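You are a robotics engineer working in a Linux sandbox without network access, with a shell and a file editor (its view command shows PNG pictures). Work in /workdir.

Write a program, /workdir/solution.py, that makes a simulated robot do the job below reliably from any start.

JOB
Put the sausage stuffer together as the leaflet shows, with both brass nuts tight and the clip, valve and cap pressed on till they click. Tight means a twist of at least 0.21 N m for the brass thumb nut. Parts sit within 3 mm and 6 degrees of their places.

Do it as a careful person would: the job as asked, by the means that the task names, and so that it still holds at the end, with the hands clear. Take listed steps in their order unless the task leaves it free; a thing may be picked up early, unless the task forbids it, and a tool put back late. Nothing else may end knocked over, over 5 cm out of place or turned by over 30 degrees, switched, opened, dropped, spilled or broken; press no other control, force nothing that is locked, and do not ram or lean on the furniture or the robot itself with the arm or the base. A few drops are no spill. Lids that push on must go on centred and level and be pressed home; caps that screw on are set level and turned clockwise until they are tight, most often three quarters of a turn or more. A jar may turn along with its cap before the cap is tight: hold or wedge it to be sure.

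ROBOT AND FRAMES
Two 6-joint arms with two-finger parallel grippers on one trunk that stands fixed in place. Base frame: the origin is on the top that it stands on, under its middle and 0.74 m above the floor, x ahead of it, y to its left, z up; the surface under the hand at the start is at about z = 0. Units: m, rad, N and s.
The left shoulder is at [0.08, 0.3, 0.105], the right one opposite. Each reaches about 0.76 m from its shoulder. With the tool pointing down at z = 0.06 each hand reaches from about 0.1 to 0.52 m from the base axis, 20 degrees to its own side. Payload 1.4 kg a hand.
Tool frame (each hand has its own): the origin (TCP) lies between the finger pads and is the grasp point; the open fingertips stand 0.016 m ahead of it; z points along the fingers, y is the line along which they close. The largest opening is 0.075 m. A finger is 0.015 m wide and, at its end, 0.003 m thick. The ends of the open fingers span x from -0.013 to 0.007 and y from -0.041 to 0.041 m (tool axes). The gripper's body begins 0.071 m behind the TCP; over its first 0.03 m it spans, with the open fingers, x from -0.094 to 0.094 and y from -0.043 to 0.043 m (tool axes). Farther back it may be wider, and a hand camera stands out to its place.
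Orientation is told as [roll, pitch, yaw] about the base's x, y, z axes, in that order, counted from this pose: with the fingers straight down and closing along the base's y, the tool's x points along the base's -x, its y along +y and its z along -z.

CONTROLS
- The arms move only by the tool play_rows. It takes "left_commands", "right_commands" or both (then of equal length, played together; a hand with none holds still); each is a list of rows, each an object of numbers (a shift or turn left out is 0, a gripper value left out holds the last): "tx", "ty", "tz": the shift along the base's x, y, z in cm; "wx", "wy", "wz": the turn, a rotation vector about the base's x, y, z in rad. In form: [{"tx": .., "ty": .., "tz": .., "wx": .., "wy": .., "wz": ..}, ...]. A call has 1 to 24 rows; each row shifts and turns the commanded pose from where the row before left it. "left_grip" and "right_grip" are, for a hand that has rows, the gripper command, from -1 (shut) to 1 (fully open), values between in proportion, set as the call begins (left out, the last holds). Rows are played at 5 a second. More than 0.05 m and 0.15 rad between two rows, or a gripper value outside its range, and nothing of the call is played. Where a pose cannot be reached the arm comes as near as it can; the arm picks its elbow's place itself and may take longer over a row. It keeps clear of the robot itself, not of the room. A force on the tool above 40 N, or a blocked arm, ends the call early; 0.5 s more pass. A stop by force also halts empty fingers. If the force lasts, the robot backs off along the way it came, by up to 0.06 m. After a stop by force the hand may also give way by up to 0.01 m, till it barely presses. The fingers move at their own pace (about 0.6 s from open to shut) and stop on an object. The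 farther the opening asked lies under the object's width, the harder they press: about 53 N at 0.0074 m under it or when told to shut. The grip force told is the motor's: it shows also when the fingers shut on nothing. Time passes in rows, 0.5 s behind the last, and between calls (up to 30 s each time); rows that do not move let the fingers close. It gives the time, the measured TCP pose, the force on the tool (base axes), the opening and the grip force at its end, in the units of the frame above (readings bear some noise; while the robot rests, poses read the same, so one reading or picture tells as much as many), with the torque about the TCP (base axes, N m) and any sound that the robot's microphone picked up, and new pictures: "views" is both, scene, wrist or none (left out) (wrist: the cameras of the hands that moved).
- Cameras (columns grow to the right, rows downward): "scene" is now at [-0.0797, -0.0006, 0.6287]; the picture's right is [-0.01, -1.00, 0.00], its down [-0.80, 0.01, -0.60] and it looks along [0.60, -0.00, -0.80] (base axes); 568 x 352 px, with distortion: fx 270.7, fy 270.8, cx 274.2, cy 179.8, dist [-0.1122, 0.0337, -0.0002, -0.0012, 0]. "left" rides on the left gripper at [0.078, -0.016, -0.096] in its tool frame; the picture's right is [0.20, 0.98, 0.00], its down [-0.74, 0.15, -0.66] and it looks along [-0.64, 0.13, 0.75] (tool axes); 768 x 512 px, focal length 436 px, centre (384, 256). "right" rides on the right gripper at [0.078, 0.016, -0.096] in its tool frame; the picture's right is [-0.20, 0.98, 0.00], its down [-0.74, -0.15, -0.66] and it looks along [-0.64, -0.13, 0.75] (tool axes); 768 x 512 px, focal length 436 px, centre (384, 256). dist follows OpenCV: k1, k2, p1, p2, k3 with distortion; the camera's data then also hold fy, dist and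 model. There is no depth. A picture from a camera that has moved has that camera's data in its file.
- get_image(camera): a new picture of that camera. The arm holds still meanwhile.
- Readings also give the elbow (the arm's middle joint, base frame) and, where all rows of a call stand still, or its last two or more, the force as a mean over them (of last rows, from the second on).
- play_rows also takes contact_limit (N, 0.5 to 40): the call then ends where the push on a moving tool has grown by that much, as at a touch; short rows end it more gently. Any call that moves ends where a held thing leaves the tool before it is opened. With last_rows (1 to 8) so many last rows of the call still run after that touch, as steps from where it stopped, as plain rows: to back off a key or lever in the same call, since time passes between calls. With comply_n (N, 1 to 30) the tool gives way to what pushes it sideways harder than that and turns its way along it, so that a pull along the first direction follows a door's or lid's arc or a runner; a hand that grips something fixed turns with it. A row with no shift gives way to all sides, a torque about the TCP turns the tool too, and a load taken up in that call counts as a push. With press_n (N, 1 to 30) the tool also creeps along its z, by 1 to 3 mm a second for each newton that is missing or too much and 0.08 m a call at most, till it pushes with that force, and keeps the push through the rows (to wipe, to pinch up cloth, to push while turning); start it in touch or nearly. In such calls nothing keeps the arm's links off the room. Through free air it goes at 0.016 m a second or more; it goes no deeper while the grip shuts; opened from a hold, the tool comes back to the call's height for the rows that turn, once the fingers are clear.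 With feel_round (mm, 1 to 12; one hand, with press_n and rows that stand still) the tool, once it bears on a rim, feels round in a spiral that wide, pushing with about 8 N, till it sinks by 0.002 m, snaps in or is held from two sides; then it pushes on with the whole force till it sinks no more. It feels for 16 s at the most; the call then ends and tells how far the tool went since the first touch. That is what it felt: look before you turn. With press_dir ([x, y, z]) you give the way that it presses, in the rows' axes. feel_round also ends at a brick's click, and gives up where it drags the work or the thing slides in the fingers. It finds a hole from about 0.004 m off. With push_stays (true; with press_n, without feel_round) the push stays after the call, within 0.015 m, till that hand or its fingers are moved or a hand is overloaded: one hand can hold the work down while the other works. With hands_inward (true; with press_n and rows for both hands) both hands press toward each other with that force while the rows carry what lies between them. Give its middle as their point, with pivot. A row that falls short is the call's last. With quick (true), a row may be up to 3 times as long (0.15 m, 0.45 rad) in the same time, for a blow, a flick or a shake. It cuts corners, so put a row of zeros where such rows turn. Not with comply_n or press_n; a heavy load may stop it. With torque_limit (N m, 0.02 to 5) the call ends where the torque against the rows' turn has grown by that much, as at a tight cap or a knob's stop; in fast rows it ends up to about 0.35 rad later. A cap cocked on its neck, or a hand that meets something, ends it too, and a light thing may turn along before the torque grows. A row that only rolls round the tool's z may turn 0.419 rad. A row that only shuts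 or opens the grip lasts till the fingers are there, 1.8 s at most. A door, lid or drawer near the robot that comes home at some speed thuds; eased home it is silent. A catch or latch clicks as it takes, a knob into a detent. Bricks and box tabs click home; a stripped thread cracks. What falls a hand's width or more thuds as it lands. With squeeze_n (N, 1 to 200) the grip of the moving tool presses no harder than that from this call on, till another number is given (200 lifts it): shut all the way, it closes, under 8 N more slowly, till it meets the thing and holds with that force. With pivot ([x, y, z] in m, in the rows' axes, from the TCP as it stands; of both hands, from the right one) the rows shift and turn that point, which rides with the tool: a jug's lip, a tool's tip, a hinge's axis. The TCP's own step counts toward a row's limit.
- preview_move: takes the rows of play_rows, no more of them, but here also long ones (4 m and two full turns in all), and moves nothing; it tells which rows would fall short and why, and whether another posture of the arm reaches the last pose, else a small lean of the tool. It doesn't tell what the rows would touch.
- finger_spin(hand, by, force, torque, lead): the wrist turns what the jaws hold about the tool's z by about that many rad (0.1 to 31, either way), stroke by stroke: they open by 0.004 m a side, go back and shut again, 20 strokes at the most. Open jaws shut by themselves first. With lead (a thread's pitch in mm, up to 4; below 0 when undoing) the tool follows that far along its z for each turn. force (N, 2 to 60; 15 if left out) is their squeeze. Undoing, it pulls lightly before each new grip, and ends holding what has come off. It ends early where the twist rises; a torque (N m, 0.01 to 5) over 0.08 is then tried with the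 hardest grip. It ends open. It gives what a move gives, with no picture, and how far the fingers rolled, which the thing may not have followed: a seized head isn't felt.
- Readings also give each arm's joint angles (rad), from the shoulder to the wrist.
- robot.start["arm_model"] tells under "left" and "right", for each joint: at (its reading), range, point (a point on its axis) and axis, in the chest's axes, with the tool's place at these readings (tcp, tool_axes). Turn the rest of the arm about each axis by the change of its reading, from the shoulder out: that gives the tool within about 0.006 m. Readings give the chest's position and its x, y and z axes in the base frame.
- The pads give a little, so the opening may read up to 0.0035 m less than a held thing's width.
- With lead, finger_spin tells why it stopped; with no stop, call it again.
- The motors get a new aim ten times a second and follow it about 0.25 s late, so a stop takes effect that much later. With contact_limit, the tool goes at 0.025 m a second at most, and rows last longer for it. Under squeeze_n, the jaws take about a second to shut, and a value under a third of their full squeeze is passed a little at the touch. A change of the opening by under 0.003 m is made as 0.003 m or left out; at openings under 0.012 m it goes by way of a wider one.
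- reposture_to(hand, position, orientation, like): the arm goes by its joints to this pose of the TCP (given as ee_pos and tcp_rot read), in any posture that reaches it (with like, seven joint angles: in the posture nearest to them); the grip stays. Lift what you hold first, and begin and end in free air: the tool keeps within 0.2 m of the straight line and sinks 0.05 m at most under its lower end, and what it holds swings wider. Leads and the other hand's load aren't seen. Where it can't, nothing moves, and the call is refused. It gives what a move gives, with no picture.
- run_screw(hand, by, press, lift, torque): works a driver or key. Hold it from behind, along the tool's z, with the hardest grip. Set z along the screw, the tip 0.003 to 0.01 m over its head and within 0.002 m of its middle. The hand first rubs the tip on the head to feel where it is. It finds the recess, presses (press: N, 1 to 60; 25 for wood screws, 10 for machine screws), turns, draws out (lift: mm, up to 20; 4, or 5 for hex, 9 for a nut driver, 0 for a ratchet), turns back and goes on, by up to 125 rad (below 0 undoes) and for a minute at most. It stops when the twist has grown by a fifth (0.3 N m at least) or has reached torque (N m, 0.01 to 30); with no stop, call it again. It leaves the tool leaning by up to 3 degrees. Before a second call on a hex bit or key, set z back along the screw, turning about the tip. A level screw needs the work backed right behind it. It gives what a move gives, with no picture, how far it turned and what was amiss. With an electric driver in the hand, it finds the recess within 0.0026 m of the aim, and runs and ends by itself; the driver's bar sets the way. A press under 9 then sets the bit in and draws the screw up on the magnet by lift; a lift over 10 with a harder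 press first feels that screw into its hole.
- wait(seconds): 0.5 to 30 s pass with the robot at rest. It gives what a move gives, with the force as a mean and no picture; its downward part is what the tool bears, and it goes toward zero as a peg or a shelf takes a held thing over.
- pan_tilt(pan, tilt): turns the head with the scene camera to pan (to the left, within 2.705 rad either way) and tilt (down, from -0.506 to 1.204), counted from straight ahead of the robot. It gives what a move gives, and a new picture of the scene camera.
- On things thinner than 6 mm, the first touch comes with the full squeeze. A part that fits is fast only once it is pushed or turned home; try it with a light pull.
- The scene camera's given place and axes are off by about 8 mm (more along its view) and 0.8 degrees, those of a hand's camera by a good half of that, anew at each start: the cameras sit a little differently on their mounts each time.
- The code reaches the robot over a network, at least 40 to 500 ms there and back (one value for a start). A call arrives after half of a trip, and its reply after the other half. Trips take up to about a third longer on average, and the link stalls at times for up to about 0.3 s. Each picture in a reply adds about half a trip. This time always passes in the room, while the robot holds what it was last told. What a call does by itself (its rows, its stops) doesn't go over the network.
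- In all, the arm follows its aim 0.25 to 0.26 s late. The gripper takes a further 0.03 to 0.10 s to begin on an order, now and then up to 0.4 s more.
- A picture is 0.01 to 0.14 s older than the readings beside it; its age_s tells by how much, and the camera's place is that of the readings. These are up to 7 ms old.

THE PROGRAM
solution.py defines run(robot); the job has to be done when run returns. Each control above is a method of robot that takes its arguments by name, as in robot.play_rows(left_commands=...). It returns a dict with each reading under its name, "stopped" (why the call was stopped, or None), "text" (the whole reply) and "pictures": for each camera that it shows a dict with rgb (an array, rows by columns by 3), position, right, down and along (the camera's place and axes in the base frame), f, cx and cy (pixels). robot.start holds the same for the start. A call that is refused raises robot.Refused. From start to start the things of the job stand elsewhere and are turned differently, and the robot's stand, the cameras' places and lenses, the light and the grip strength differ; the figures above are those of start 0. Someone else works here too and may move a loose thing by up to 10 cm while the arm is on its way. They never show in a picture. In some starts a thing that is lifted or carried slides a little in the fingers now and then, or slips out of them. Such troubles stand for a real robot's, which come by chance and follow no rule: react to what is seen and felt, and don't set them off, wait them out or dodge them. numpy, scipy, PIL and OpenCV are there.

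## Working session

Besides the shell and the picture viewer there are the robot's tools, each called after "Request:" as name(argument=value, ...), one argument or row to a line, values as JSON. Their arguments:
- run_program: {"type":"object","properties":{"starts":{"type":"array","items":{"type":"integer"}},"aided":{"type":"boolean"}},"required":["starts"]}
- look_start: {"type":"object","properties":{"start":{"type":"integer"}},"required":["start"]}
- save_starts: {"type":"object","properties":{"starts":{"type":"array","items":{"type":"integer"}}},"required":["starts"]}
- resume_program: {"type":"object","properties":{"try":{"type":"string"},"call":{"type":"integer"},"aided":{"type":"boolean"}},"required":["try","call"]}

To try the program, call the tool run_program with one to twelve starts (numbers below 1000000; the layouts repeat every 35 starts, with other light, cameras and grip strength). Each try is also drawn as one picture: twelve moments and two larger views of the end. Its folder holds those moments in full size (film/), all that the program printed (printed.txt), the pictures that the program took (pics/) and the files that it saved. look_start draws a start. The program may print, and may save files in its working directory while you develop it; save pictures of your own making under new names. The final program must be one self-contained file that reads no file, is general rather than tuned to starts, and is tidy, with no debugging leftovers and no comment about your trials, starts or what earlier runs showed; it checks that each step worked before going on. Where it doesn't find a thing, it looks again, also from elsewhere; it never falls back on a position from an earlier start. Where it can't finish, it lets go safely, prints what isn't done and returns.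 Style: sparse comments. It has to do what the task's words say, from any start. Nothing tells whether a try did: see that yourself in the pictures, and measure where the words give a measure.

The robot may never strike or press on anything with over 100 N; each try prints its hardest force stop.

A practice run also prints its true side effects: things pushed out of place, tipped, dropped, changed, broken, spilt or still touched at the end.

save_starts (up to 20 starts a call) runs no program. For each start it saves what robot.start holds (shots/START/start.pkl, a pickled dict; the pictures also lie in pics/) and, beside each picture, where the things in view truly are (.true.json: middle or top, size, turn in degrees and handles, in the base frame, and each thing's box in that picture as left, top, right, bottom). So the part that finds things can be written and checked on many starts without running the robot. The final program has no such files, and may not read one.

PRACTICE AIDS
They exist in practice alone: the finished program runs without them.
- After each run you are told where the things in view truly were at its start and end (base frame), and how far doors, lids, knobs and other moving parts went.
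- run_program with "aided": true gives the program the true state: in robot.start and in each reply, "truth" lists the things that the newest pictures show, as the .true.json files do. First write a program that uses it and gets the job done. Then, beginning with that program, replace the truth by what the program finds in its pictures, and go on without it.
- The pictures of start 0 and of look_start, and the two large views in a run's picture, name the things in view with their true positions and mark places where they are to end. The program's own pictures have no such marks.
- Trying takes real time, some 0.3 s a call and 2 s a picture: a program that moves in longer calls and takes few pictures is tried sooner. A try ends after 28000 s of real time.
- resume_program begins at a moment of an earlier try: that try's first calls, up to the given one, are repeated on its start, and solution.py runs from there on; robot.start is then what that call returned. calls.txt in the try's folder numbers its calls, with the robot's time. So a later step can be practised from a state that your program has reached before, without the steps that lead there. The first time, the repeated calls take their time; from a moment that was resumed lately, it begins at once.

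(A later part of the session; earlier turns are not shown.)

```bash
cd /workdir && cat src/a_geometry.py src/b_shapes.py
```

```text
"""Assembles the sausage stuffer: model-based vision, planned grasps and guarded insertions."""
import collections
import functools
import itertools

import cv2
import numpy as np
from scipy import ndimage
from scipy.sparse import csgraph
from scipy.spatial import cKDTree

MM = 1e-3
DEG = np.pi / 180
EX, EY, EZ = np.eye(3)


# ---------------------------------------------------------------- poses

def norm(v):
    return np.linalg.norm(v, axis=-1)


def unit(v):
    v = np.asarray(v, float)
    return v / np.maximum(np.linalg.norm(v, axis=-1, keepdims=True), 1e-12)


def rot(w):
    return cv2.Rodrigues(np.asarray(w, float))[0]


def rotvec(R):
    w = np.array([R[2, 1] - R[1, 2], R[0, 2] - R[2, 0], R[1, 0] - R[0, 1]]) / 2
    angle = np.arctan2(norm(w), (np.trace(R) - 1) / 2)
    return unit(w) * angle if angle < 3 else cv2.Rodrigues(np.array(R))[0].ravel()


def about_axis(k, angle):
    i, j = (k + 1) % 3, (k + 2) % 3
    R = np.zeros(np.shape(angle) + (3, 3))
    R[..., k, k] = 1
    R[..., i, i] = R[..., j, j] = np.cos(angle)
    R[..., j, i] = np.sin(angle)
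    R[..., i, j] = -R[..., j, i]
    return R


rx, ry, rz = (functools.partial(about_axis, k) for k in range(3))


def pose(p=(0, 0, 0), R=np.eye(3)):
    T = np.zeros(np.broadcast_shapes(np.shape(p)[:-1], np.shape(R)[:-2]) + (4, 4))
    T[..., :3, :3], T[..., :3, 3], T[..., 3, 3] = R, p, 1
    return T


def inv(T):
    return np.linalg.inv(T)


def apply(T, points):
    return np.asarray(points) @ T[:3, :3].T + T[:3, 3]


def shifted(T, d):
    return pose(T[..., :3, 3] + d, T[..., :3, :3])


def turned(T, w, about):
    R = rot(w)
    return pose(about + R @ (T[:3, 3] - about), R @ T[:3, :3])


def skew(v):
    return np.array([[0, -v[2], v[1]], [v[2], 0, -v[0]], [-v[1], v[0], 0]])


def arc_factor(w):
    angle, W = max(norm(w), 1e-4), skew(w)
    return np.eye(3) + (1 - np.cos(angle)) / angle ** 2 * W + (angle - np.sin(angle)) / angle ** 3 * W @ W


def nudge(twist):
    return pose(arc_factor(twist[3:]) @ twist[:3], rot(twist[3:]))


def twist_between(A, B):
    """The twist, in A's axes, for which A @ nudge(twist) is B."""
    D = inv(A) @ B
    w = rotvec(D[:3, :3])
    return np.r_[np.linalg.solve(arc_factor(w), D[:3, 3]), w]


def blend(A, B, t):
    R = rot(t * rotvec(B[:3, :3] @ A[:3, :3].T)) @ A[:3, :3]
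    return pose(A[:3, 3] + t * (B[:3, 3] - A[:3, 3]), R)


def line(A, B, step, turn=0.08):
    """Poses from just after A up to B."""
    count = max(norm(B[:3, 3] - A[:3, 3]) / step, norm(twist_between(A, B)[3:]) / turn, 1)
    return [blend(A, B, t) for t in np.linspace(0, 1, int(np.ceil(count)) + 1)[1:]]


def spread(shift, turn):
    """Covariance of a twist from deviations in mm and degrees."""
    return np.diag(np.r_[np.broadcast_to(shift, 3) * MM, np.broadcast_to(turn, 3) * DEG] ** 2)


def adjoint(T):
    A = np.zeros((6, 6))
    A[:3, :3] = A[3:, 3:] = T[:3, :3]
    A[:3, 3:] = skew(T[:3, 3]) @ T[:3, :3]
    return A


def swing(a, b):
    """The shortest turn, as a rotation vector, that takes direction a to b."""
    w = np.cross(a, b)
    return unit(w) * np.arctan2(norm(w), np.dot(a, b))


def wrap(a):
    return (a + np.pi) % (2 * np.pi) - np.pi


# ---------------------------------------------------------------- meshes

def filleted(corners, steps=4):
    """Turns (x, y[, radius]) corners into a polyline with arcs."""
    out = []
    for i, c in enumerate(corners):
        p = np.array(c[:2], float)
        if len(c) < 3:
            out.append(p)
            continue
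        a, b = (unit(np.array(corners[k % len(corners)][:2]) - p) for k in (i - 1, i + 1))
        half = np.arccos(a @ b) / 2
        centre = p + unit(a + b) * c[2] / np.sin(half)
        u, v = (p + d * c[2] / np.tan(half) - centre for d in (a, b))
        out += [centre + c[2] * unit(u + (v - u) * t) for t in np.linspace(0, 1, steps + 1)]
    return np.array(out)


def lathe(profile, at=(0, 0, 0), R=np.eye(3), n=36):
    """A turned solid; the (r, z) profile runs out along the foot and up the outside."""
    a = np.arange(n) * 2 * np.pi / n
    rings = [np.c_[r * np.cos(a), r * np.sin(a), np.full(n, z)] for r, z in filleted(profile)]
    return np.array(rings) @ R.T + at


def slab(width, depth, corner, profile, at=(0, 0, 0), R=np.eye(3)):
    """A rounded rectangle swept along an (inset, z) profile; an inset of 99 closes it."""
    rings = []
    for inset, z in filleted(profile):
        w, d = max(width / 2 - inset, 1e-3), max(depth / 2 - inset, 1e-3)
        r = np.clip(corner - inset, 1e-4, min(w, d) / 2)
        loop = filleted([(w, -d, r), (w, d, r), (-w, d, r), (-w, -d, r)])
        rings.append(np.c_[loop, np.full(len(loop), z)])
    return np.array(rings) @ R.T + at


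def prism(outline, z0, z1, at=(0, 0, 0), R=np.eye(3)):
    loop = filleted(outline)
    middle = np.tile(loop.mean(0), (len(loop), 1))
    rings = [np.c_[xy, np.full(len(loop), z)] for xy, z in ((middle, z0), (loop, z0), (loop, z1), (middle, z1))]
    return np.array(rings) @ R.T + at


def box(x0, x1, y0, y1, z0, z1):
    (x0, x1), (y0, y1) = sorted((x0, x1)), sorted((y0, y1))
    return prism([(x1, y0), (x1, y1), (x0, y1), (x0, y0)], z0, z1)


class Mesh:
    """Quads and edges of some lofts, given in mm as (colour, rings) pairs."""

    def __init__(self, lofts):
        quads, normals, ends, sides, colours = [], [], [], [], []
        for colour, G in lofts:
            G = G * MM
            H = np.roll(G, -1, 1)
            N = unit(np.cross(H[1:] - G[:-1], G[1:] - H[:-1]))
            quads.append(np.stack([G[:-1], H[:-1], H[1:], G[1:]], 2).reshape(-1, 4, 3))
            normals.append(N.reshape(-1, 3))
            colours += [colour] * len(normals[-1])
            rim = np.concatenate([np.zeros_like(N[:1]), N, np.zeros_like(N[:1])])
            for a, b, m, n in ((G, H, rim[:-1], rim[1:]), (G[:-1], G[1:], np.roll(N, 1, 1), N)):
                ends.append(np.stack([a, b], 2).reshape(-1, 2, 3))
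                sides.append(np.stack([m, n], 2).reshape(-1, 2, 3))
        self.quads, self.normals = np.concatenate(quads), np.concatenate(normals)
        self.ends, self.sides = np.concatenate(ends), np.concatenate(sides)
        self.colours = np.array(colours)
        self.area = norm(np.cross(self.quads[:, 2] - self.quads[:, 0], self.quads[:, 3] - self.quads[:, 1])) / 2
        self.real = norm(self.ends[:, 1] - self.ends[:, 0]) > 0.05 * MM
        self.crease = (self.sides[:, 0] * self.sides[:, 1]).sum(1) < np.cos(33 * DEG)
        self.vertices = np.unique(self.quads.reshape(-1, 3).round(5), axis=0)
        self.centre = (self.vertices.min(0) + self.vertices.max(0)) / 2
        self.radius = norm(self.vertices - self.centre).max()

    def surface(self, step):
        """Evenly spread surface points with their normals and colours."""
        q = self.quads
        nu = np.ceil(np.maximum(norm(q[:, 1] - q[:, 0]), norm(q[:, 2] - q[:, 3])) / step * 1.5).astype(int)
        nv = np.ceil(np.maximum(norm(q[:, 3] - q[:, 0]), norm(q[:, 2] - q[:, 1])) / step * 1.5).astype(int)
        count = nu * nv * (self.area > 1e-9)
        face = np.repeat(np.arange(len(q)), count)
        k = np.arange(len(face)) - np.repeat(np.cumsum(count) - count, count)
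        u, v = ((k % nu[face] + 0.5) / nu[face])[:, None], ((k // nu[face] + 0.5) / nv[face])[:, None]
        p = (q[face, 0] * (1 - u) + q[face, 1] * u) * (1 - v) + (q[face, 3] * (1 - u) + q[face, 2] * u) * v
        cells = np.c_[np.floor(p / step), np.round(0.7 * self.normals[face])].astype(int)
        keep = np.unique(cells, axis=0, return_index=True)[1]
        return p[keep], self.normals[face[keep]], self.colours[face[keep]]

    def outline(self, eye):
        """Edges that show as lines from a point in the mesh's own frame."""
        facing = (self.sides * (eye - self.ends[:, :1])).sum(2) > 0
        contour = facing[:, 0] != facing[:, 1]
        return np.flatnonzero(self.real & (contour | (self.crease & facing.any(1))))

    def first_hit(self, T, rays):
        """Depth at which camera rays (z = 1) meet the mesh, posed at T in the camera's frame."""
        depth = np.full(len(rays), np.inf)
        centre = apply(T, self.centre)
        near = np.flatnonzero(norm(np.cross(unit(rays), centre)) < self.radius)
        if not len(near):
            return depth
        eye = inv(T)[:3, 3]
        offset = (self.normals * (self.quads[:, 0] - eye)).sum(1)
        front = (offset < 0) & (self.area > 1e-9)
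        q = self.quads[front] - eye
        walls = np.cross(np.roll(q, -1, 1), q).astype(np.float32)
        d = rays[near] @ T[:3, :3]
        inside = np.ones((len(d), len(q)), bool)
        for k in range(4):
            inside &= d.astype(np.float32) @ walls[:, k].T >= -1e-11
        i, j = np.nonzero(inside)
        t = offset[front][j] / np.minimum((d[i] * self.normals[front][j]).sum(1), -1e-9)
        np.minimum.at(depth, near[i], t)
        return depth


# ---------------------------------------------------------------- parts

RED, STEEL, MEAT, WHITE, BLUE, BRASS, BLACK, WOOD, PAPER, TABLE, HOLE = range(11)
FRONT = rx(np.pi / 2)
UPRIGHT, ON_SIDE, UPSIDE_DOWN = np.eye(3), rx(np.pi / 2), rx(np.pi)
ALL_ROUND = rz(np.arange(24) * 15 * DEG)
HALF_TURN = rz(np.array([0, np.pi]))
VENT = np.array([24.4, 0, 18])

# Where to pinch a part (mm): the middle, the closing axis, the width, and half the faces' length and height
Site = collections.namedtuple('Site', 'centre axis width half_length half_height cost', defaults=[0])


class Shape:
    """A part's looks and bulk, the turns that leave it alike, how it can lie and where it can be pinched."""

    def __init__(self, lofts, alike=(UPRIGHT,), rests=(UPRIGHT,), sites=(), lean=180):
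        self.mesh = Mesh(lofts)
        self.alike, self.round, self.sites, self.lean = pose(R=np.array(alike)), len(alike) > 4, sites, lean
        self.rests = [pose(-(self.mesh.vertices @ R[2]).min() * EZ, R) for R in rests]
        self.cell = np.clip(self.mesh.radius / 30, 2.5 * MM, 6 * MM)
        skin = self.mesh.surface(self.cell / 2.5)[0]
        self.tree, self.corner = cKDTree(skin), skin.min(0) - 0.08
        empty = np.ones(np.ceil((skin.max(0) + 0.08 - self.corner) / self.cell).astype(int), bool)
        empty[tuple(((skin - self.corner) / self.cell).astype(int).T)] = False
        self.field = (ndimage.distance_transform_edt(empty) * self.cell).astype(np.float32)
        self.cloud = self.mesh.surface(np.clip(self.mesh.radius / 10, 3 * MM, 8 * MM))[0]
        self.patches = self.mesh.surface(self.mesh.radius / 12)

    def distance(self, points):
        cells = np.clip(((points - self.corner) / self.cell).astype(int), 0, np.array(self.field.shape) - 1)
        d = self.field[cells[..., 0], cells[..., 1], cells[..., 2]]
        near = d < 2.1 * self.cell
        d[near] = self.tree.query(points[near])[0]
        return d


def frame_shape():
    ring = [[(r * np.cos(a), r * np.sin(a), z) for r, z in ((39.7, 14), (39.7, 25.8), (46, 25.8), (46, 14))]
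            for a in np.linspace(-54.6, 234.6, 56) * DEG]
    rim = [[(x * (37.1 + out), y * (26.3 + out) - 115, z) for x, y in ((1, -1), (1, 1), (-1, 1), (-1, -1))]
           for out, z in ((3.3, 14), (3.3, 17.2), (0, 17.2), (0, 14))]
    post = [(12, 14), (12, 17.8), (9, 20.1), (9, 144), (3.7, 144), (3.7, 170), (2.5, 171.3), (0, 171.3)]
    lofts = [(RED, slab(179.7, 209.6, 4.1, [(120, 1.4), (0, 1.4, 4.2), (0, 14, 4.2), (120, 14)], at=(0, -45, 0))),
             (RED, np.array(ring)), (RED, np.array(rim))]
    for s in (-1, 1):
        lofts += [(RED, box(s * 23.5, s * 29.8, -51.7, -34.3, 14, 27.4)), (STEEL, lathe(post, at=(s * 70, 0, 0)))]
    return Shape(lofts)


def barrel_shape():
    lofts = [(STEEL, lathe([(0, 0), (39.5, 0), (39.5, 95), (37.3, 95), (37.3, 71)], n=72)),
             (MEAT, lathe([(37.3, 71), (0, 71)], n=72)),
             (STEEL, box(-22, 22, -45.4, -33, 1.5, 38.9)), (STEEL, box(-22, 22, -53.4, -45.4, 1.5, 3.5))]
    for s in (-1, 1):
        lofts += [(STEEL, box(s * 18, s * 22.1, -53.4, -45.4, 3.5, 39)),
                  (STEEL, box(s * 13.5, s * 18, -53.4, -50.6, 3.5, 37))]
    return Shape(lofts, sites=[Site(R @ (38.4, 0, 85), R @ EX, 2.2, 1, 10) for R in ALL_ROUND], lean=40)


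def horn_shape():
    flange = prism([(16.9 * x, 16.9 * y, 4.5) for x, y in ((1, -1), (1, 1), (-1, 1), (-1, -1))], 0, 4, R=FRONT)
    tube = lathe([(12.6, 4), (8.05, 32.5), (6.6, 86), (5.4, 86), (5.4, 60)], R=FRONT)
    return Shape([(WHITE, flange), (WHITE, tube)], ry(np.arange(4) * np.pi / 2), (rx(7.2 * DEG), rx(-np.pi / 2)),
                 [Site((0, -24, 0), EX, 21, 8, 0, 0.4), Site((0, -44, 0), EX, 16, 10, 0)])


def clip_shape():
    lofts = [(BLACK, slab(52, 14.6, 1.9, [(99, 8.9), (0, 8.9), (0, 17.7, 1.9), (99, 17.7)]))]
    lofts += [(BLACK, box(s * 22.7, s * 26, -7.15, 7.15, 0, 8.9)) for s in (-1, 1)]
    return Shape(lofts, HALF_TURN, (UPRIGHT, ON_SIDE, UPSIDE_DOWN), [Site((0, 0, 9), EX, 52, 6, 8)])


def piston_shape():
    return Shape([(WHITE, lathe([(0, 0), (36, 0, 1.5), (36, 6)], n=64)), (BLUE, lathe([(36, 6), (36, 11)], n=64)),
                  (WHITE, lathe([(36, 11), (36, 18, 1), (11, 18)], n=64)),
                  (WHITE, lathe([(11, 18), (11, 36), (4.9, 36), (4.9, 18)])),
                  (HOLE, lathe([(3.05, 0), (3.05, -18)], at=VENT, n=20))],
                 sites=[Site((0, 0, 28), R @ EX, 22, 0, 8) for R in ALL_ROUND[:12]], lean=50)


def yoke_shape():
    lofts = [(RED, box(-86, 86, -15.9, 15.9, 0.3, 9.7)), (RED, box(-19.8, 33.8, -21.9, 21.9, 10, 45)),
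             (STEEL, lathe([(9, 22), (9, 43.9), (0, 43.9)], at=(16, 0, 28.2), R=FRONT)),
             (STEEL, box(11.4, 20.6, -67.9, -43.9, 23.6, 32.8))]
    lofts += [(HOLE, lathe([(r, z), (r, 0)], at=(x, 0, 0), n=24))
              for x, r, z in ((-70, 4.9, 9.7), (70, 4.9, 9.7), (0, 6.5, 45))]
    return Shape(lofts, lean=60, sites=[Site((7, -3, 33), EX, 53.6, 10, 12), Site((-5, 0, 35), EY, 43.8, 10, 10, 0.4)])


def crank_shape():
    socket = [[(5.3 * x, y, 5.3 * z) for x, z in ((1, -1), (1, 1), (-1, 1), (-1, -1))] for y in (0, -21.8)]
    grip = [(0, 19.6), (6, 19.6), (9.8, 25), (10.2, 60), (6, 64.4), (0, 64.4)]
    return Shape([(STEEL, lathe([(0, 0), (10.9, 0), (10.9, 21.8), (0, 21.8)], R=FRONT)), (HOLE, np.array(socket)),
                  (STEEL, box(8, 77, -19.6, -15.5, -6.5, 6.5)), (BLACK, lathe(grip, at=(70, 0, 0), R=FRONT))],
                 rests=(UPRIGHT, ry(np.pi)),
                 sites=[Site((33, -17.6, 0), EY, 4.2, 12, 6.5), Site((70, -42, 0), EX, 20, 14, 0, 2)])


def rod_shape():
    profile = [(0, 0), (4.4, 0), (4.4, 20), (5.7, 24), (5.7, 114), (6, 115), (6, 129, 1), (0, 129)]
    return Shape([(STEEL, lathe(profile, n=20))], ALL_ROUND, (ON_SIDE,), [Site((0, 0, 120), EX, 12, 0, 8)])


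def board_shape():
    return Shape([(WOOD, slab(270, 70, 2, [(150, 0), (0, 0), (0, 10, 1.5), (150, 10)])),
                  (WOOD, lathe([(15.9, 10), (15.9, 34), (5, 34), (5, 10)], at=(-105, 0, 0))),
                  (WOOD, lathe([(8, 10), (8, 17), (3, 17), (3, 10)], at=(-55, 0, 0)))])


@functools.lru_cache()
def shapes():
    lying = (UPRIGHT, ON_SIDE, UPSIDE_DOWN)
    pan = [(99, 0), (0, 0, 1.5), (0, 14, 0.8), (2.4, 14, 0.8), (2.4, 2, 1.5), (99, 2)]
    valve = [(0, -4.8), (2.2, -4.8), (2.75, -3.8), (2.75, 0), (7, 0), (7, 15.6, 1.9), (0, 15.6)]
    nut = [(3.9, 0), (11, 0), (11, 5.1), (13.6, 5.1), (13.6, 15.6), (11.8, 18), (3.9, 18), (3.9, 0)]
    cap = [(6, 0), (11, 0), (11, 21, 5), (0, 21)]
    sheet = slab(420, 297, 1, [(250, -2), (0, -2), (0, 0), (250, 0)], at=rx(63 * DEG) @ (0, 148.5, 0), R=rx(63 * DEG))
    return dict(
        frame=frame_shape(), barrel=barrel_shape(), horn=horn_shape(), clip=clip_shape(), piston=piston_shape(),
        yoke=yoke_shape(), crank=crank_shape(), rod=rod_shape(), board=board_shape(), leaflet=Shape([(PAPER, sheet)]),
        pan=Shape([(STEEL, slab(72, 50, 5.5, pan))], HALF_TURN, lean=60,
                  sites=[Site((0, 0, 8), EY, 50, 12, 6), Site((34.8, 0, 8), EX, 2.4, 8, 6, 1),
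                         Site((0, 23.8, 8), EY, 2.4, 12, 6, 1), Site((-34.8, 0, 8), EX, 2.4, 8, 6, 1),
                         Site((0, -23.8, 8), EY, 2.4, 12, 6, 1)]),
        valve=Shape([(BLUE, lathe(valve, n=24))], ALL_ROUND, lying[1:], [Site((0, 0, 7.5), EX, 14, 0, 7)]),
        nut=Shape([(BRASS, lathe(nut))], ALL_ROUND, lying, [Site((0, 0, 10.4), EX, 27.4, 0, 5.3)]),
        cap=Shape([(BLACK, lathe(cap))], ALL_ROUND, lying, [Site((0, 0, 8.5), EX, 22, 0, 8.5)]))
```

```bash
cd /workdir && cat src/d_arm.py src/e_filter.py
```

```text
# ---------------------------------------------------------------- the arms' geometry

LOW = np.array([-2.583, -1.536, 0.035, -1.536, 0.035, -2.059])
HIGH = np.array([3.019, 2.059, 3.054, 1.536, 3.107, 2.059])
LINKS = np.array([[0.02, 0, 0], [0, 0, 0.264], [-0.06, 0, 0.245], [0, 0, 0.0741], [0, 0, 0], [0.044, 0, 0.1662]])
FULL_OPENING = 0.075
# Cross-sections of a finger: z, back and front x, inner and outer offset from the pad (mm)
FINGER = np.array([(-59, -65.8, 8.9, 2.3, 24.6), (-13.8, -27.4, 8.1, 0, 6.4), (11.5, -9.7, 7.6, 0, 2.2),
                   (14, -3.1, 7.1, -0.5, 1.8)])


def shoulder(side):
    return np.array([0.06, 0.3 * side, 0.105])


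def chain(side, q):
    """The joints' points (the last is the TCP), their axes and the tool's pose."""
    turns = (rz(-side * q[..., 0]), ry(q[..., 1]), ry(q[..., 2]), ry(q[..., 3]),
             rx(-side * (q[..., 4] - np.pi / 2)), rz(-side * q[..., 5]))
    R, points, axes = np.eye(3), [shoulder(side) + 0 * q[..., :1]], []
    for turn, link, axis in zip(turns, LINKS, (-side * EZ, EY, EY, EY, -side * EX, -side * EZ)):
        R = R @ turn
        axes.append(R @ axis)
        points.append(points[-1] + R @ link)
    return np.stack(points, -2), np.stack(axes, -2), pose(points[-1], R)


def forward(side, q):
    return chain(side, q)[2]


def inverse(side, T):
    """Joint angles for tool poses; NaN where out of reach."""
    w = T[..., :3, 3] - T[..., :3, :3] @ LINKS[5] - shoulder(side)
    heading = np.arctan2(w[..., 1], w[..., 0])
    M = rz(-heading) @ T[..., :3, :3]
    pitch = np.arctan2(M[..., 0, 2], M[..., 2, 2]) % (2 * np.pi)
    u = norm(w[..., :2]) - LINKS[0, 0] - LINKS[3, 2] * np.sin(pitch)
    v = w[..., 2] - LINKS[3, 2] * np.cos(pitch)
    upper, fore = norm(LINKS[1:3])
    cosine = (u * u + v * v - upper ** 2 - fore ** 2) / (2 * upper * fore)
    bend = np.arccos(np.where(abs(cosine) < 0.985, cosine, np.nan))
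    lift = np.arctan2(u, v) - np.arctan2(fore * np.sin(bend), upper + fore * cosine)
    elbow = bend + np.arctan2(-LINKS[2, 0], LINKS[2, 2])
    return np.stack([-side * heading, lift, elbow, pitch - lift - elbow,
                     np.pi / 2 + side * np.arcsin(np.clip(M[..., 1, 2], -1, 1)),
                     -side * np.arctan2(M[..., 1, 0], M[..., 1, 1])], -1)


def gravity_torques(points, axes):
    middles = (points[1:6] + points[2:7]) / 2
    moments = np.cross(middles[None] - points[:6, None], -9.81 * EZ) * np.array([1.47, 0.98, 0.47, 0.4, 0.6])[:, None]
    return (np.einsum('jkc,jc->jk', moments, axes) * np.triu(np.ones((6, 5)), -1)).sum(1)


def finger_lofts(opening, sections=FINGER):
    lofts = []
    for s in (-1, 1):
        pad = opening / MM / 2
        rings = [[(front, s * (pad + inner), z), (front, s * (pad + outer), z),
                  (back, s * (pad + 0.4 * inner + 0.6 * outer), z), (back, s * (pad + inner), z)][::s]
                 for z, back, front, inner, outer in sections]
        lofts.append((BLACK, np.array(rings + [[np.mean(rings[-1], 0)] * 4])))
    return lofts


HAND_BODY = [(BLACK, box(-70, 10, -62, 62, -77, -54)), (BLACK, box(-94, -15, -43, 43, -101, -71)),
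             (BLACK, lathe([(0, -200), (32, -200), (32, -77), (0, -77)], at=(-44, 0, 0), n=12))]


@functools.lru_cache(200)
def hand_mesh(opening_mm):
    return Mesh(finger_lofts(opening_mm * MM) + HAND_BODY)


@functools.lru_cache(200)
def hand_balls(opening_mm):
    """Balls (centre, radius) that cover a hand and its camera; they are finest at the fingertips."""
    sections = np.r_[FINGER[:2], [(10, -13, 7.5, 0, 3.2), (16, -8, 7, 0, 3)]]
    fingers = Mesh(finger_lofts(opening_mm * MM, sections))
    fine, coarse = fingers.surface(3.5 * MM)[0], fingers.surface(9 * MM)[0]
    groups = [(fine[fine[:, 2] > -0.012], 0), (coarse[coarse[:, 2] <= -0.012], 2 * MM),
              (Mesh(HAND_BODY).surface(20 * MM)[0], 7 * MM),
              ([(x, y, -0.1) for x in (0.02, 0.05, 0.078) for y in (-0.016, 0.016)], 20 * MM)]
    return np.concatenate([np.c_[p, np.full(len(p), r)] for p, r in groups])


def link_balls(side, q):
    points = chain(side, q)[0]
    forearm = points[..., 2, :] + (rz(-side * q[..., 0]) @ ry(q[..., 1] + q[..., 2]))[..., 0] * LINKS[2, 0]
    spans = ((points[..., 1, :], points[..., 2, :], 0.05), (forearm, points[..., 3, :], 0.042),
             (points[..., 3, :], points[..., 4, :], 0.042))
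    return np.stack([np.concatenate([a + (b - a) * t, r + 0 * a[..., :1]], -1)
                     for a, b, r in spans for t in np.linspace(0, 1, 6)], -2)


def placed_balls(T, balls):
    centres = balls[:, :3] @ np.swapaxes(T[..., :3, :3], -1, -2) + T[..., None, :3, 3]
    return np.concatenate([centres, np.broadcast_to(balls[:, 3:], centres[..., :1].shape)], -1)


# ---------------------------------------------------------------- what is believed about the world

STATES = 190


class Guess:
    """A pose, with the derivative of its twist by the errors that the filter tracks."""

    def __init__(self, T, J=None):
        self.T, self.J = T, np.zeros((6, STATES)) if J is None else J

    def __matmul__(self, other):
        other = other if isinstance(other, Guess) else Guess(other)
        return Guess(self.T @ other.T, adjoint(inv(other.T)) @ self.J + other.J)

    def inverse(self):
        return Guess(inv(self.T), -adjoint(self.T) @ self.J)


class Filter:
    """One Kalman filter over the arms' calibration and all poses."""

    def __init__(self):
        self.P, self.members, self.used = np.zeros((STATES, STATES)), [], 0

    def enrol(self, member, covariance):
        member.slot = slice(self.used, self.used + len(covariance))
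        self.P[member.slot, member.slot] = covariance
        self.members.append(member)
        self.used = member.slot.stop

    def covariance(self, guess):
        return guess.J @ self.P @ guess.J.T

    def remap(self, slot, rows, noise):
        F = np.eye(STATES)
        F[slot] = rows
        self.P = F @ self.P @ F.T
        self.P[slot, slot] += noise

    def absorb(self, guess, information, pull):
        """Takes in a measurement of a guess's twist, given in information form."""
        cross = self.P @ guess.J.T
        gain = cross @ inv(np.eye(6) + information @ guess.J @ cross)
        self.P -= gain @ information @ cross.T
        self.P = (self.P + self.P.T) / 2
        step = gain @ pull
        for member in self.members:
            member.correct(step[member.slot])

    def tie(self, guess, T, covariance):
        information = inv(covariance)
        self.absorb(guess, information, information @ twist_between(guess.T, T))


class Node:
    """An uncertain pose relative to a parent, or to the base frame."""

    def __init__(self, belief, T, covariance, parent=None):
        self.belief, self.local, self.parent = belief, T, parent
        belief.enrol(self, covariance)

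    def correct(self, step):
        self.local = self.local @ nudge(step)

    def guess(self):
        own = Guess(self.local)
        own.J[:, self.slot] = np.eye(6)
        return self.parent.guess() @ own if self.parent else own

    @property
    def T(self):
        return self.parent.T @ self.local if self.parent else self.local

    def loosen(self, covariance):
        self.belief.P[self.slot, self.slot] += covariance

    def put(self, guess, covariance, parent=None):
        relative = parent.guess().inverse() @ guess if parent else guess
        self.belief.remap(self.slot, relative.J, covariance)
        self.local, self.parent = relative.T, parent

    def rides_on(self, other):
        return self is other or (isinstance(self.parent, Node) and self.parent.rides_on(other)) or self.parent is other


class Calibration:
    """How an arm's true tool pose differs from its readings."""

    OFFSET, PLAY, SAG, BACKLASH, BUILD = slice(0, 6), slice(6, 12), slice(12, 18), slice(18, 24), slice(24, 36)
    PLAY_SIGMA = np.array([0.06, 0.07, 0.09, 0.12, 0.12, 0.15]) * DEG

    def __init__(self, belief, side, q):
        self.belief, self.side, self.q, self.slack, self.cached = belief, side, q, np.zeros(6), None
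        self.values = np.r_[np.zeros(12), 0, 0.05, 0.3, 0.15, 0, 0, 0.08, 0.05, 0.03, 0.02, 0.07, 0.08, np.zeros(12)]
        self.values *= DEG
        belief.enrol(self, np.diag(np.r_[
            np.array([0.6, 0.6, 1.5, 2.2, 2.2, 2.2]) * DEG, self.PLAY_SIGMA,
            np.array([0, 0.05, 0.3, 0.25, 0.3, 0, 0.04, 0.04, 0.04, 0.04, 0.04, 0.04]) * DEG,
            np.array([3, 3, 2, 1.5, 1.5, 1.5, 1.5, 1.5]) * MM, np.array([0.3, 0.3, 0.4, 0.4]) * DEG] ** 2))

    def correct(self, step):
        self.values += step
        self.cached = None

    def slack_at(self, q):
        return np.clip(self.slack + (q - self.q) / (0.1 * DEG), -1, 1)

    def moved_to(self, q):
        self.shake(np.exp(-abs(q - self.q) / 0.3 - norm(q - self.q) / 1.5))
        self.slack, self.q = self.slack_at(q), q

    def shake(self, kept):
        """Forgets part of the joints' play, which changes as they move or take a load."""
        slot = slice(self.slot.start + self.PLAY.start, self.slot.start + self.PLAY.stop)
        kept = np.broadcast_to(kept, 6)
        self.belief.remap(slot, np.eye(STATES)[slot] * kept[:, None], np.diag(self.PLAY_SIGMA ** 2 * (1 - kept ** 2)))
        self.values[self.PLAY] *= kept
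        self.cached = None

    def evaluate(self, q):
        x, slack = self.values, self.slack_at(q)
        load = gravity_torques(*chain(self.side, q)[:2])
        points, axes, T = chain(self.side, q + x[self.OFFSET] + x[self.PLAY] + x[self.SAG] * load
                                - x[self.BACKLASH] * slack)
        shifts = [EX, EY, EZ, *unit(np.diff(points[1:4], axis=0)), *T[:3, :3].T]
        hinges = [*zip(points, axes), (points[0], EX), (points[0], EY), (points[5], T[:3, 0]), (points[5], T[:3, 1])]
        twists = adjoint(inv(T)) @ np.array([np.r_[np.cross(p, a), a] for p, a in hinges]
                                            + [np.r_[d, 0, 0, 0] for d in shifts]).T
        joints, build = twists[:, :6], np.c_[twists[:, 10:], twists[:, 6:10]]
        guess = Guess(T @ nudge(build @ x[self.BUILD]))
        guess.J[:, self.slot] = np.c_[joints, joints, joints * load, -joints * slack, build]
        return guess

    def guess(self):
        self.cached = self.cached or self.evaluate(self.q)
        return self.cached

    @property
    def T(self):
        return self.guess().T

    def reading_for(self, T):
        wanted, q = inverse(self.side, T), self.q
        for _ in range(4):
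            if np.isfinite(q).all():
                q = q + wanted - inverse(self.side, self.evaluate(q).T)
        return q

    def room(self, q):
        """How far true joint angles are from the nearest limit; -1 where there are none."""
        q = q - self.values[self.OFFSET]
        return np.nan_to_num(np.minimum(q - LOW, HIGH - q).min(-1), nan=-1.0)
```

```bash
cd /workdir && cat src/f_vision.py src/g_motion.py
```

```text
# ---------------------------------------------------------------- pictures

# Each material's mean and deviation in (red - green, green - blue, brightness), as logarithms relative to the table
PALETTE = {RED: ((0.7, -0.11, -0.15), (0.12, 0.05, 0.3)), STEEL: ((-0.14, -0.14, 0.2), (0.05, 0.05, 0.4)),
           MEAT: ((0.24, -0.12, 0), (0.11, 0.04, 0.33)), WHITE: ((-0.18, -0.165, 0.58), (0.035, 0.04, 0.3)),
           BLUE: ((-0.42, -0.55, -0.12), (0.18, 0.15, 0.3)), BRASS: ((0.11, 0.75, -0.3), (0.09, 0.22, 0.42)),
           BLACK: ((-0.11, -0.13, -0.75), (0.07, 0.08, 0.28)), WOOD: ((0.02, 0.13, 0.38), (0.04, 0.06, 0.22)),
           PAPER: ((-0.17, -0.15, 0.4), (0.04, 0.045, 0.3)), TABLE: ((0.01, 0.01, -0.1), (0.04, 0.045, 0.27))}
TABLE_TONE = np.log([113, 87, 64])
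BINS, PAD = 8, 70


def tint(tones):
    red, green, blue = np.moveaxis(tones, -1, 0)
    return np.stack([red - green, green - blue, (red + green + blue) / 3], -1)


class Picture:
    def __init__(self, data, table_tone=None):
        self.rgb = np.ascontiguousarray(data['rgb'], np.uint8)
        u, _, vt = np.linalg.svd(np.array([data['right'], data['down'], data['along']]).T)
        self.told = pose(data['position'], u @ vt)
        self.size = np.array(self.rgb.shape[1::-1])
        self.f, self.c = data['f'], np.array([data['cx'], data['cy']]) - 0.5
        self.valid = np.ones(self.rgb.shape[:2], np.uint8)
        if data.get('dist') is not None:
            K = np.array([[self.f, 0, self.c[0]], [0, data.get('fy', self.f), self.c[1]], [0, 0, 1]])
            self.f, self.size = self.f * 2, np.array([1300, 800])
            self.c = (self.size - 1) / 2
            ideal = np.array([[self.f, 0, self.c[0]], [0, self.f, self.c[1]], [0, 0, 1]])
            maps = cv2.initUndistortRectifyMap(K, np.asarray(data['dist'], float), None, ideal,
                                               tuple(self.size), cv2.CV_32FC1)
            self.rgb = cv2.remap(self.rgb, *maps, cv2.INTER_CUBIC, borderMode=cv2.BORDER_REPLICATE)
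            self.valid = cv2.remap(self.valid, *maps, cv2.INTER_NEAREST)
        self.valid[:4] = self.valid[-4:] = self.valid[:, :4] = self.valid[:, -4:] = 0
        self.smooth = cv2.GaussianBlur(self.rgb.astype(np.float32), (0, 0), 0.7)
        self.tones = np.log(self.smooth + 10)
        self.table_tone = self.find_table_tone() if table_tone is None else table_tone

    def find_table_tone(self):
        ground = np.stack(np.meshgrid(np.linspace(0.05, 0.58, 120), np.linspace(-0.45, 0.45, 200), 0), -1)
        pixels = self.project(apply(inv(self.told), ground.reshape(-1, 3)))
        tones, tone = self.at(self.tones, pixels[self.contains(pixels)]), TABLE_TONE
        for width in (0.15, 0.1, 0.07, 0.05, 0.05, 0.05):
            weight = np.exp(-((tint(tones - tone) / (width, width, 6 * width)) ** 2).sum(1) / 2) + 1e-9
            tone = weight @ tones / weight.sum() if len(tones) else tone
        return tone

    def project(self, points):
        return points[..., :2] / np.maximum(points[..., 2:], 1e-3) * self.f + self.c

    def rays(self, pixels):
        pixels = np.asarray(pixels, float)
        return np.concatenate([(pixels - self.c) / self.f, np.ones_like(pixels[..., :1])], -1)

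    def at(self, image, pixels):
        index = np.clip(np.round(pixels), 0, self.size - 1).astype(int)
        return image[index[..., 1], index[..., 0]]

    def contains(self, pixels):
        return self.at(self.valid, pixels) > 0

    def pixel_motion(self, T, points):
        """Pixels that points of a body move by, for each component of the body's twist."""
        p = apply(T, points)
        z = np.maximum(p[:, 2], 0.02)[:, None, None]
        g = self.f / z * (T[:2, :3] - p[:, :2, None] / z * T[2, :3])
        return np.concatenate([g, np.cross(points[:, None], g)], -1)

    def silhouette(self, mesh, T):
        mask = np.zeros(self.size[::-1] // 2, np.uint8)
        corners = apply(T, mesh.quads)
        corners = corners[(corners[..., 2] > 0.01).all(1)]
        for quad in np.round(self.project(corners) / 2 - 0.25).astype(np.int32):
            cv2.fillConvexPoly(mask, quad, 1)
        return cv2.dilate(mask, np.ones((3, 3))) > 0

    def blank(self, mask):
        """Stops the colours under a half-size mask from speaking for anything."""
        self.cues[BINS:, PAD:-PAD, PAD:-PAD][:, mask] = 0.1

    def materials(self):
        """For each material, how well each pixel's colour speaks for it; at half size."""
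        colour = tint(cv2.resize(self.tones, tuple(self.size // 2), interpolation=cv2.INTER_AREA) - self.table_tone)
        odds = np.array([(1 + (((colour - mean) / width) ** 2).sum(-1) / 6) ** -4.5 / np.prod(width)
                         for mean, width in (PALETTE[k] for k in range(HOLE))], np.float32)
        odds[TABLE] *= 4
        pale = odds[[STEEL, WHITE, PAPER]].max(0)
        rivals = odds.sum(0) - odds[[STEEL, WHITE, PAPER]].sum(0) + pale + 1
        odds[STEEL] = pale
        odds[[WHITE, PAPER]] *= 2
        return np.minimum(odds / rivals, 1)

    def cues(self):
        """Half-size, padded maps of steps in tone by their direction, then those of the materials."""
        gx, gy = (cv2.Sobel(self.tones, -1, *order) / 8 for order in ((1, 0), (0, 1)))
        xx, xy, yy = ((a * b).sum(2) for a, b in ((gx, gx), (gx, gy), (gy, gy)))
        maps = []
        for angle in np.arange(BINS) * 2 * np.pi / BINS:
            g = np.maximum(1.5 * ((xx - yy) * np.float32(np.cos(angle)) + 2 * xy * np.float32(np.sin(angle)))
                           - 0.5 * (xx + yy), 0)
            g = cv2.dilate(g / (g + 0.002), np.ones((3, 3)))
            maps.append(cv2.GaussianBlur(cv2.resize(g, tuple(self.size // 2), interpolation=cv2.INTER_AREA), (0, 0), 0.8))
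        return np.pad(np.r_[maps, self.materials], ((0, 0), (PAD, PAD), (PAD, PAD)), constant_values=0.3)


def hidden(points, blockers, slack=1.5 * MM):
    """Which points in a camera's frame lie behind one of the (mesh, pose) blockers."""
    behind = np.zeros(len(points), bool)
    for mesh, T in blockers:
        behind |= mesh.first_hit(T, points / points[:, 2:]) < points[:, 2] - slack
    return behind


class Edges:
    """Sample points on the lines that one body shows in a picture."""

    def __init__(self, picture, mesh, T, blockers):
        spacing = np.clip(picture.f * mesh.radius / max(norm(apply(T, mesh.centre)), 0.05) / 20, 2, 7)
        index = mesh.outline(inv(T)[:3, 3])
        ends = apply(T, mesh.ends[index])
        length = np.minimum(norm(np.diff(picture.project(ends), axis=1)[:, 0]), 1200)
        count = np.where((ends[..., 2] > 0.02).all(1), np.maximum(np.round(length / spacing), 1), 0).astype(int)
        k = np.repeat(np.arange(len(index)), count)
        t = (np.arange(len(k)) - np.repeat(np.cumsum(count) - count, count) + 0.5) / count[k]
        p = ends[k, 0] + (ends[k, 1] - ends[k, 0]) * t[:, None]
        keep = picture.contains(picture.project(p))
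        k, p = k[keep], p[keep]
        normal = unit(np.cross(ends[k, 0], ends[k, 1])[:, :2])
        aside = np.c_[normal, np.zeros(len(p))] * p[:, 2:] / picture.f
        behind_itself = hidden(np.r_[p + 0.4 * aside, p - 0.4 * aside], [(mesh, T)]).reshape(2, -1).all(0)
        keep = ~behind_itself & ~hidden(np.r_[p + 2.5 * aside, p - 2.5 * aside], blockers).reshape(2, -1).any(0)
        self.points, self.normal, self.pixels = apply(inv(T), p[keep]), normal[keep], picture.project(p[keep])
        self.length = (length[k] / count[k])[keep]
        self.index = index[k[keep]]

    def search(self, picture, reach):
        """Finds the strongest steps in tone along each sample's normal."""
        along = self.normal[:, ::-1] * [1, -1]
        s = np.arange(-reach - 1.5, reach + 1.6, 0.5)
        across = self.pixels[:, None] + s[:, None] * self.normal[:, None]
        tones = sum(cv2.remap(picture.smooth, (across + o * along[:, None]).astype(np.float32), None, cv2.INTER_LINEAR,
                              borderMode=cv2.BORDER_REPLICATE) for o in (-1.5, 0, 1.5)) / 3
        slope = tones[:, 2:] - tones[:, :-2]
        grey = slope.mean(2, keepdims=True)
        g = np.sqrt(grey[..., 0] ** 2 + 2.0 * ((slope - grey) ** 2).sum(2))
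        left, mid, right = g[:, :-2], g[:, 1:-1], g[:, 2:]
        peak = np.where((mid > left) & (mid >= right), mid, 0) / (tones[:, 2:-2].mean(2) + 25)
        best = np.argsort(-peak, 1)[:, :4]
        left, mid, right, self.strength = (np.take_along_axis(v, best, 1) for v in (left, mid, right, peak))
        offset = s[2:-2][best] + 0.25 * (left - right) / np.minimum(left - 2 * mid + right, -1e-9) * (self.strength > 0)
        self.found = offset + (self.pixels * self.normal).sum(1)[:, None]

    def residuals(self, picture, T, scale):
        """Distance of each sample to its likeliest step, and how far to trust it."""
        r = self.found - (picture.project(apply(T, self.points)) * self.normal).sum(1)[:, None]
        trust = self.strength ** 2 / (self.strength ** 2 + 0.03 ** 2) / (1 + (r / scale) ** 2) ** 2
        best = np.argmax(trust * np.sqrt(self.strength), 1)[:, None]
        return np.take_along_axis(r, best, 1)[:, 0], np.take_along_axis(trust, best, 1)[:, 0]


def showing_patches(picture, shape, T, blockers):
    """Surface points in view, with their material and the pixels that each covers."""
    points, normals, colours = shape.patches
    p = apply(T, points)
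    facing = -(normals @ T[:3, :3].T * unit(p)).sum(1)
    k = np.flatnonzero((facing > 0.15) & (colours != HOLE) & (p[:, 2] > 0.02) & picture.contains(picture.project(p)))
    k = k[~hidden(p[k], [(shape.mesh, T), *blockers])]
    return points[k], colours[k], facing[k] * (picture.f * shape.mesh.radius / 12 / p[k, 2]) ** 2


def even_draw(weights, count):
    return np.searchsorted(np.cumsum(weights), (np.arange(count) + 0.5) / count * weights.sum())


class Template:
    """A body's edges and colours as a list of lookups in a picture's cue maps."""

    def __init__(self, picture, shape, T, blockers, count=120):
        edges = Edges(picture, shape.mesh, T, blockers)
        patches, colours, areas = showing_patches(picture, shape, T, blockers)
        self.usable = edges.length.sum() > 25 and len(patches) > 3
        if self.usable:
            e, c = even_draw(edges.length, count), even_draw(areas * np.where(colours == STEEL, 0.3, 1), count // 2)
            bins = np.round(np.arctan2(edges.normal[e, 1], edges.normal[e, 0]) / np.pi * BINS).astype(int) % BINS
            self.points, self.maps = np.r_[edges.points[e], patches[c]], np.r_[bins, BINS + colours[c]]

    def scores(self, picture, T, reach):
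        """The match at each shift by two pixels, up to reach such steps either way."""
        spots = np.round(picture.project(apply(T, self.points)) / 2 - 0.25).astype(int) + PAD - reach
        spots = np.clip(spots, 0, picture.size // 2 + 2 * PAD - 2 * reach - 1)
        return sum(picture.cues[m, y:y + 2 * reach + 1, x:x + 2 * reach + 1]
                   for m, (x, y) in zip(self.maps, spots)) / len(spots)


class Sighting:
    """A body's pose in a camera's frame, fitted to its edges from a first guess and under a prior."""

    def __init__(self, picture, shape, prior, covariance, blockers, start, reach):
        self.T, self.support, self.colour, self.length, self.merit = start, 0.0, 0.0, 0.0, -1.0
        firmness = inv(covariance + spread(0.02, 0.02))
        for reach in [r for r in (10, 6) if r <= reach] + [3.5, 2.5]:
            edges = Edges(picture, shape.mesh, self.T, blockers)
            if edges.length.sum() < 25:
                return
            edges.search(picture, reach)
            for _ in range(4):
                r, trust = edges.residuals(picture, self.T, 0.4 * reach)
                J = np.einsum('ni,nij->nj', edges.normal, picture.pixel_motion(self.T, edges.points))
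                J[:, 5] *= not shape.round
                weighted = J.T * trust * edges.length / 4
                information, pull = weighted @ J, weighted @ r
                error = twist_between(prior, self.T)
                self.T = self.T @ nudge(np.linalg.solve(information + firmness, pull - firmness @ error))
        self.edges, self.length = edges, edges.length.sum()
        self.support = trust @ edges.length / self.length
        self.surprise = error @ firmness @ error
        damping = inv(np.eye(6) + information @ self.model_error(picture, shape, edges))
        self.information, self.pull = damping @ information, damping @ (pull + information @ error)
        patches, colours, areas = showing_patches(picture, shape, self.T, blockers)
        if len(patches):
            x, y = np.clip(picture.project(apply(self.T, patches)) // 2, 0, picture.size // 2 - 1).astype(int).T
            areas = areas * np.where(colours == STEEL, 0.3, 1)
            self.colour = picture.materials[colours, y, x] @ areas / areas.sum()
        self.merit = self.support + 0.3 * self.colour - 0.004 * self.surprise

    def model_error(self, picture, shape, edges):
        """What no number of edge samples averages out; blur mostly falsifies the distance."""
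        middle = edges.points.mean(0)
        sight = middle - inv(self.T)[:3, 3]
        pixel, size = norm(sight) / picture.f, max(norm(edges.points - middle).mean(), 3 * MM)
        error = np.diag(np.r_[[0.08 * MM + 0.2 * pixel] * 3, [(0.08 * MM + 0.2 * pixel) / size] * 3] ** 2)
        error[:3, :3] += np.outer(sight, sight) * ((0.05 * MM + 0.2 * pixel) / size) ** 2
        lever = adjoint(pose(middle))
        return lever @ error @ lever.T


def sight(picture, shape, prior, covariance, blockers):
    """Searches a picture for a body within the uncertainty of its pose; None if it is out of view."""
    template = Template(picture, shape, prior, blockers)
    if not template.usable:
        return None
    motion = picture.pixel_motion(prior, template.points)
    if shape.round:
        motion[..., 5] = 0

    def blur(C):
        return np.sqrt(np.einsum('nij,jk,nik->n', motion, C, motion).mean())

    starts = [prior]
    if blur(covariance) > 2.5:
        shift = motion.mean(0)
        shift_covariance = shift @ covariance @ shift.T + np.eye(2)
        gain = covariance @ shift.T @ inv(shift_covariance)
        rest = covariance - gain @ shift @ covariance
        reach = int(min(1.7 * np.sqrt(np.linalg.eigvalsh(shift_covariance)[1]) + 2, PAD - 5))
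        shifts = 2.0 * np.stack(np.meshgrid(*[np.arange(-reach, reach + 1)] * 2), -1)
        penalty = 0.004 * np.einsum('yxi,ij,yxj->yx', shifts, inv(shift_covariance), shifts)
        draws = np.random.default_rng(0).multivariate_normal(np.zeros(6), rest, int(min(2 * blur(rest) ** 2, 60)),
                                                             check_valid='ignore')
        found = []
        for draw in [np.zeros(6), *draws]:
            draw[5] *= not shape.round
            scores = template.scores(picture, prior @ nudge(draw), reach) - penalty
            found.append((scores.max(), draw + gain @ shifts.reshape(-1, 2)[scores.argmax()]))
        found.sort(key=lambda item: -item[0])
        starts = [prior @ nudge(twist) for _, twist in found[:3]]
    reach = 10 if blur(covariance) > 12 else 6 if blur(covariance) > 1.2 else 0
    return max((Sighting(picture, shape, prior, covariance, blockers, start, reach) for start in starts),
               key=lambda s: s.merit)


# ---------------------------------------------------------------- moving an arm

TOOL_DOWN = np.diag([-1.0, 1, -1])
# By how much each joint trails its aim while it slides and before it starts to, and the least move that shows it
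FRICTION = np.array([1.0, 2.0, 2.8, 8.5, 5.5, 6.0]) * 1e-3
STICTION = np.array([1.5, 2.6, 3.6, 8.5, 5.5, 6.0]) * 1e-3
NOTICED = np.array([3, 6, 8, 1.5, 1.5, 1.5]) * 1e-3
TRUST = np.array([0.7, 0.7, 0.7, 1, 1, 1])


class Trouble(Exception):
    pass


class Missing(Trouble):
    def __init__(self, body):
        super().__init__(f'the {body.kind} is not where it was')
        self.body = body


class Arm:
    """Drives one soft arm so that its true tool, as calibrated, follows poses in the base frame."""

    def __init__(self, world, name, start):
        self.world, self.name, self.side = world, name, 1 if name == 'left' else -1
        self.calibration = Calibration(world.belief, self.side, inverse(self.side, self.told_pose(start)))
        self.read(start)
        self.told_mount = inv(self.told_pose(start)) @ Picture(start['pictures'][name]).told
        self.camera = Node(world.belief, self.told_mount, spread(4.5, 0.3), self.calibration)
        self.aim, self.bias, self.held, self.opening, self.table_tone = self.q, np.zeros(6), None, FULL_OPENING, None

    def told_pose(self, reply):
        roll, pitch, yaw = reply[self.name + '_tcp_rot']
        return pose(reply[self.name + '_ee_pos'], rz(yaw) @ ry(pitch) @ rx(roll) @ TOOL_DOWN)

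    def moved_to(self, told):
        q = inverse(self.side, told)
        if np.isfinite(q).all():
            self.calibration.moved_to(q)

    def read(self, reply):
        self.moved_to(self.told_pose(reply))
        self.width = reply[self.name + '_width']
        self.force, self.torque = (np.array(reply[f'{self.name}_ft_{key}']) for key in ('force', 'torque'))

    @property
    def q(self):
        return self.calibration.q

    @property
    def T(self):
        return self.calibration.T

    @property
    def angles(self):
        return inverse(self.side, self.T)

    @property
    def gap_mm(self):
        return round(self.width / MM)

    def play(self, aims, **options):
        """Sends joint aims as rows; gives the reason if the robot stopped early."""
        poses = [forward(self.side, self.aim)]
        for q in aims:
            poses += line(poses[-1], forward(self.side, q), 0.048, 0.145)
        rows = [dict(zip(('tx', 'ty', 'tz', 'wx', 'wy', 'wz'),
                         np.r_[100 * (B[:3, 3] - A[:3, 3]), rotvec(B[:3, :3] @ A[:3, :3].T)].round(5).tolist()))
                for A, B in zip(poses, poses[1:])]
        for k in range(0, len(rows), 24):
            reply = self.world.call('play_rows', **{self.name + '_commands': rows[k:k + 24]}, **options)
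            if reply['stopped'] or 'press_n' in options:
                self.aim = self.q + self.bias
                return reply['stopped']
        self.aim = aims[-1]
        return None

    def follow(self, poses, **options):
        return self.steer([self.calibration.reading_for(T) for T in poses], **options)

    def steer(self, readings, **options):
        """Moves through free air, leading each joint by its friction and learning its lasting error."""
        if not np.isfinite(readings).all():
            raise Trouble('a pose is out of reach')
        aims, start, last = [], self.q, self.q
        lead = np.clip(self.aim - self.q - self.bias, -STICTION, STICTION)
        for q in readings:
            lead = lead + (FRICTION * np.sign(q - last) - lead) * np.minimum(abs(q - last) / 0.0007, 1)
            aims.append(np.clip(q + self.bias + lead, LOW + 0.005, HIGH - 0.005))
            last = q
        stopped = self.play(aims, **options)
        if not stopped:
            lag = self.aim - self.q
            self.bias += TRUST * (lag - lead - self.bias) * (abs(self.q - start) > NOTICED)
            self.bias = np.clip(self.bias, lag - STICTION, lag + STICTION)
        return stopped

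    def glide(self, goal, step=0.012, **options):
        return self.follow(line(self.T, goal, step), **options)

    def miss(self, goal, point):
        return apply(goal, point) - apply(self.T, point)

    def settle(self, goal, point=np.zeros(3), within=0.7 * MM, tries=4, **options):
        for _ in range(tries):
            if norm(self.miss(goal, point)) < within and norm(twist_between(self.T, goal)[3:]) < 0.8 * DEG:
                break
            if self.glide(goal, **options):
                break

    def trim(self, goal, point, free, within=0.25 * MM, tries=5):
        """Brings a point of the tool onto a line with the wrist alone, whose joints move in finer steps."""
        across = np.eye(3) - np.outer(free, free)
        for _ in range(tries):
            miss = across @ self.miss(goal, point)
            if not within < norm(miss) < 3 * MM:
                break
            points, axes, T = chain(self.side, self.angles)
            J = across @ np.cross(axes[3:], apply(T, point) - points[3:6]).T
            self.steer([self.q + np.r_[0, 0, 0, 0.8 * np.linalg.solve(J.T @ J + 0.002 * np.eye(3), J.T @ miss)]])

    def push(self, shift, turn=np.zeros(3), about=np.zeros(3), **options):
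        """Shifts and turns the aim alone, as is needed in touch."""
        target = inverse(self.side, shifted(turned(self.T, turn, about), shift))
        if not np.isfinite(target).all():
            raise Trouble('a pose is out of reach')
        return self.play([self.aim + target - self.angles], **options)

    def relax(self):
        """Takes the aim back to where the arm is, so that it no longer presses."""
        self.play([self.q + self.bias])

    def grip(self, opening, squeeze=200):
        self.opening = opening
        self.play([self.aim], squeeze_n=squeeze, **{self.name + '_grip': 2 * opening / FULL_OPENING - 1})
```

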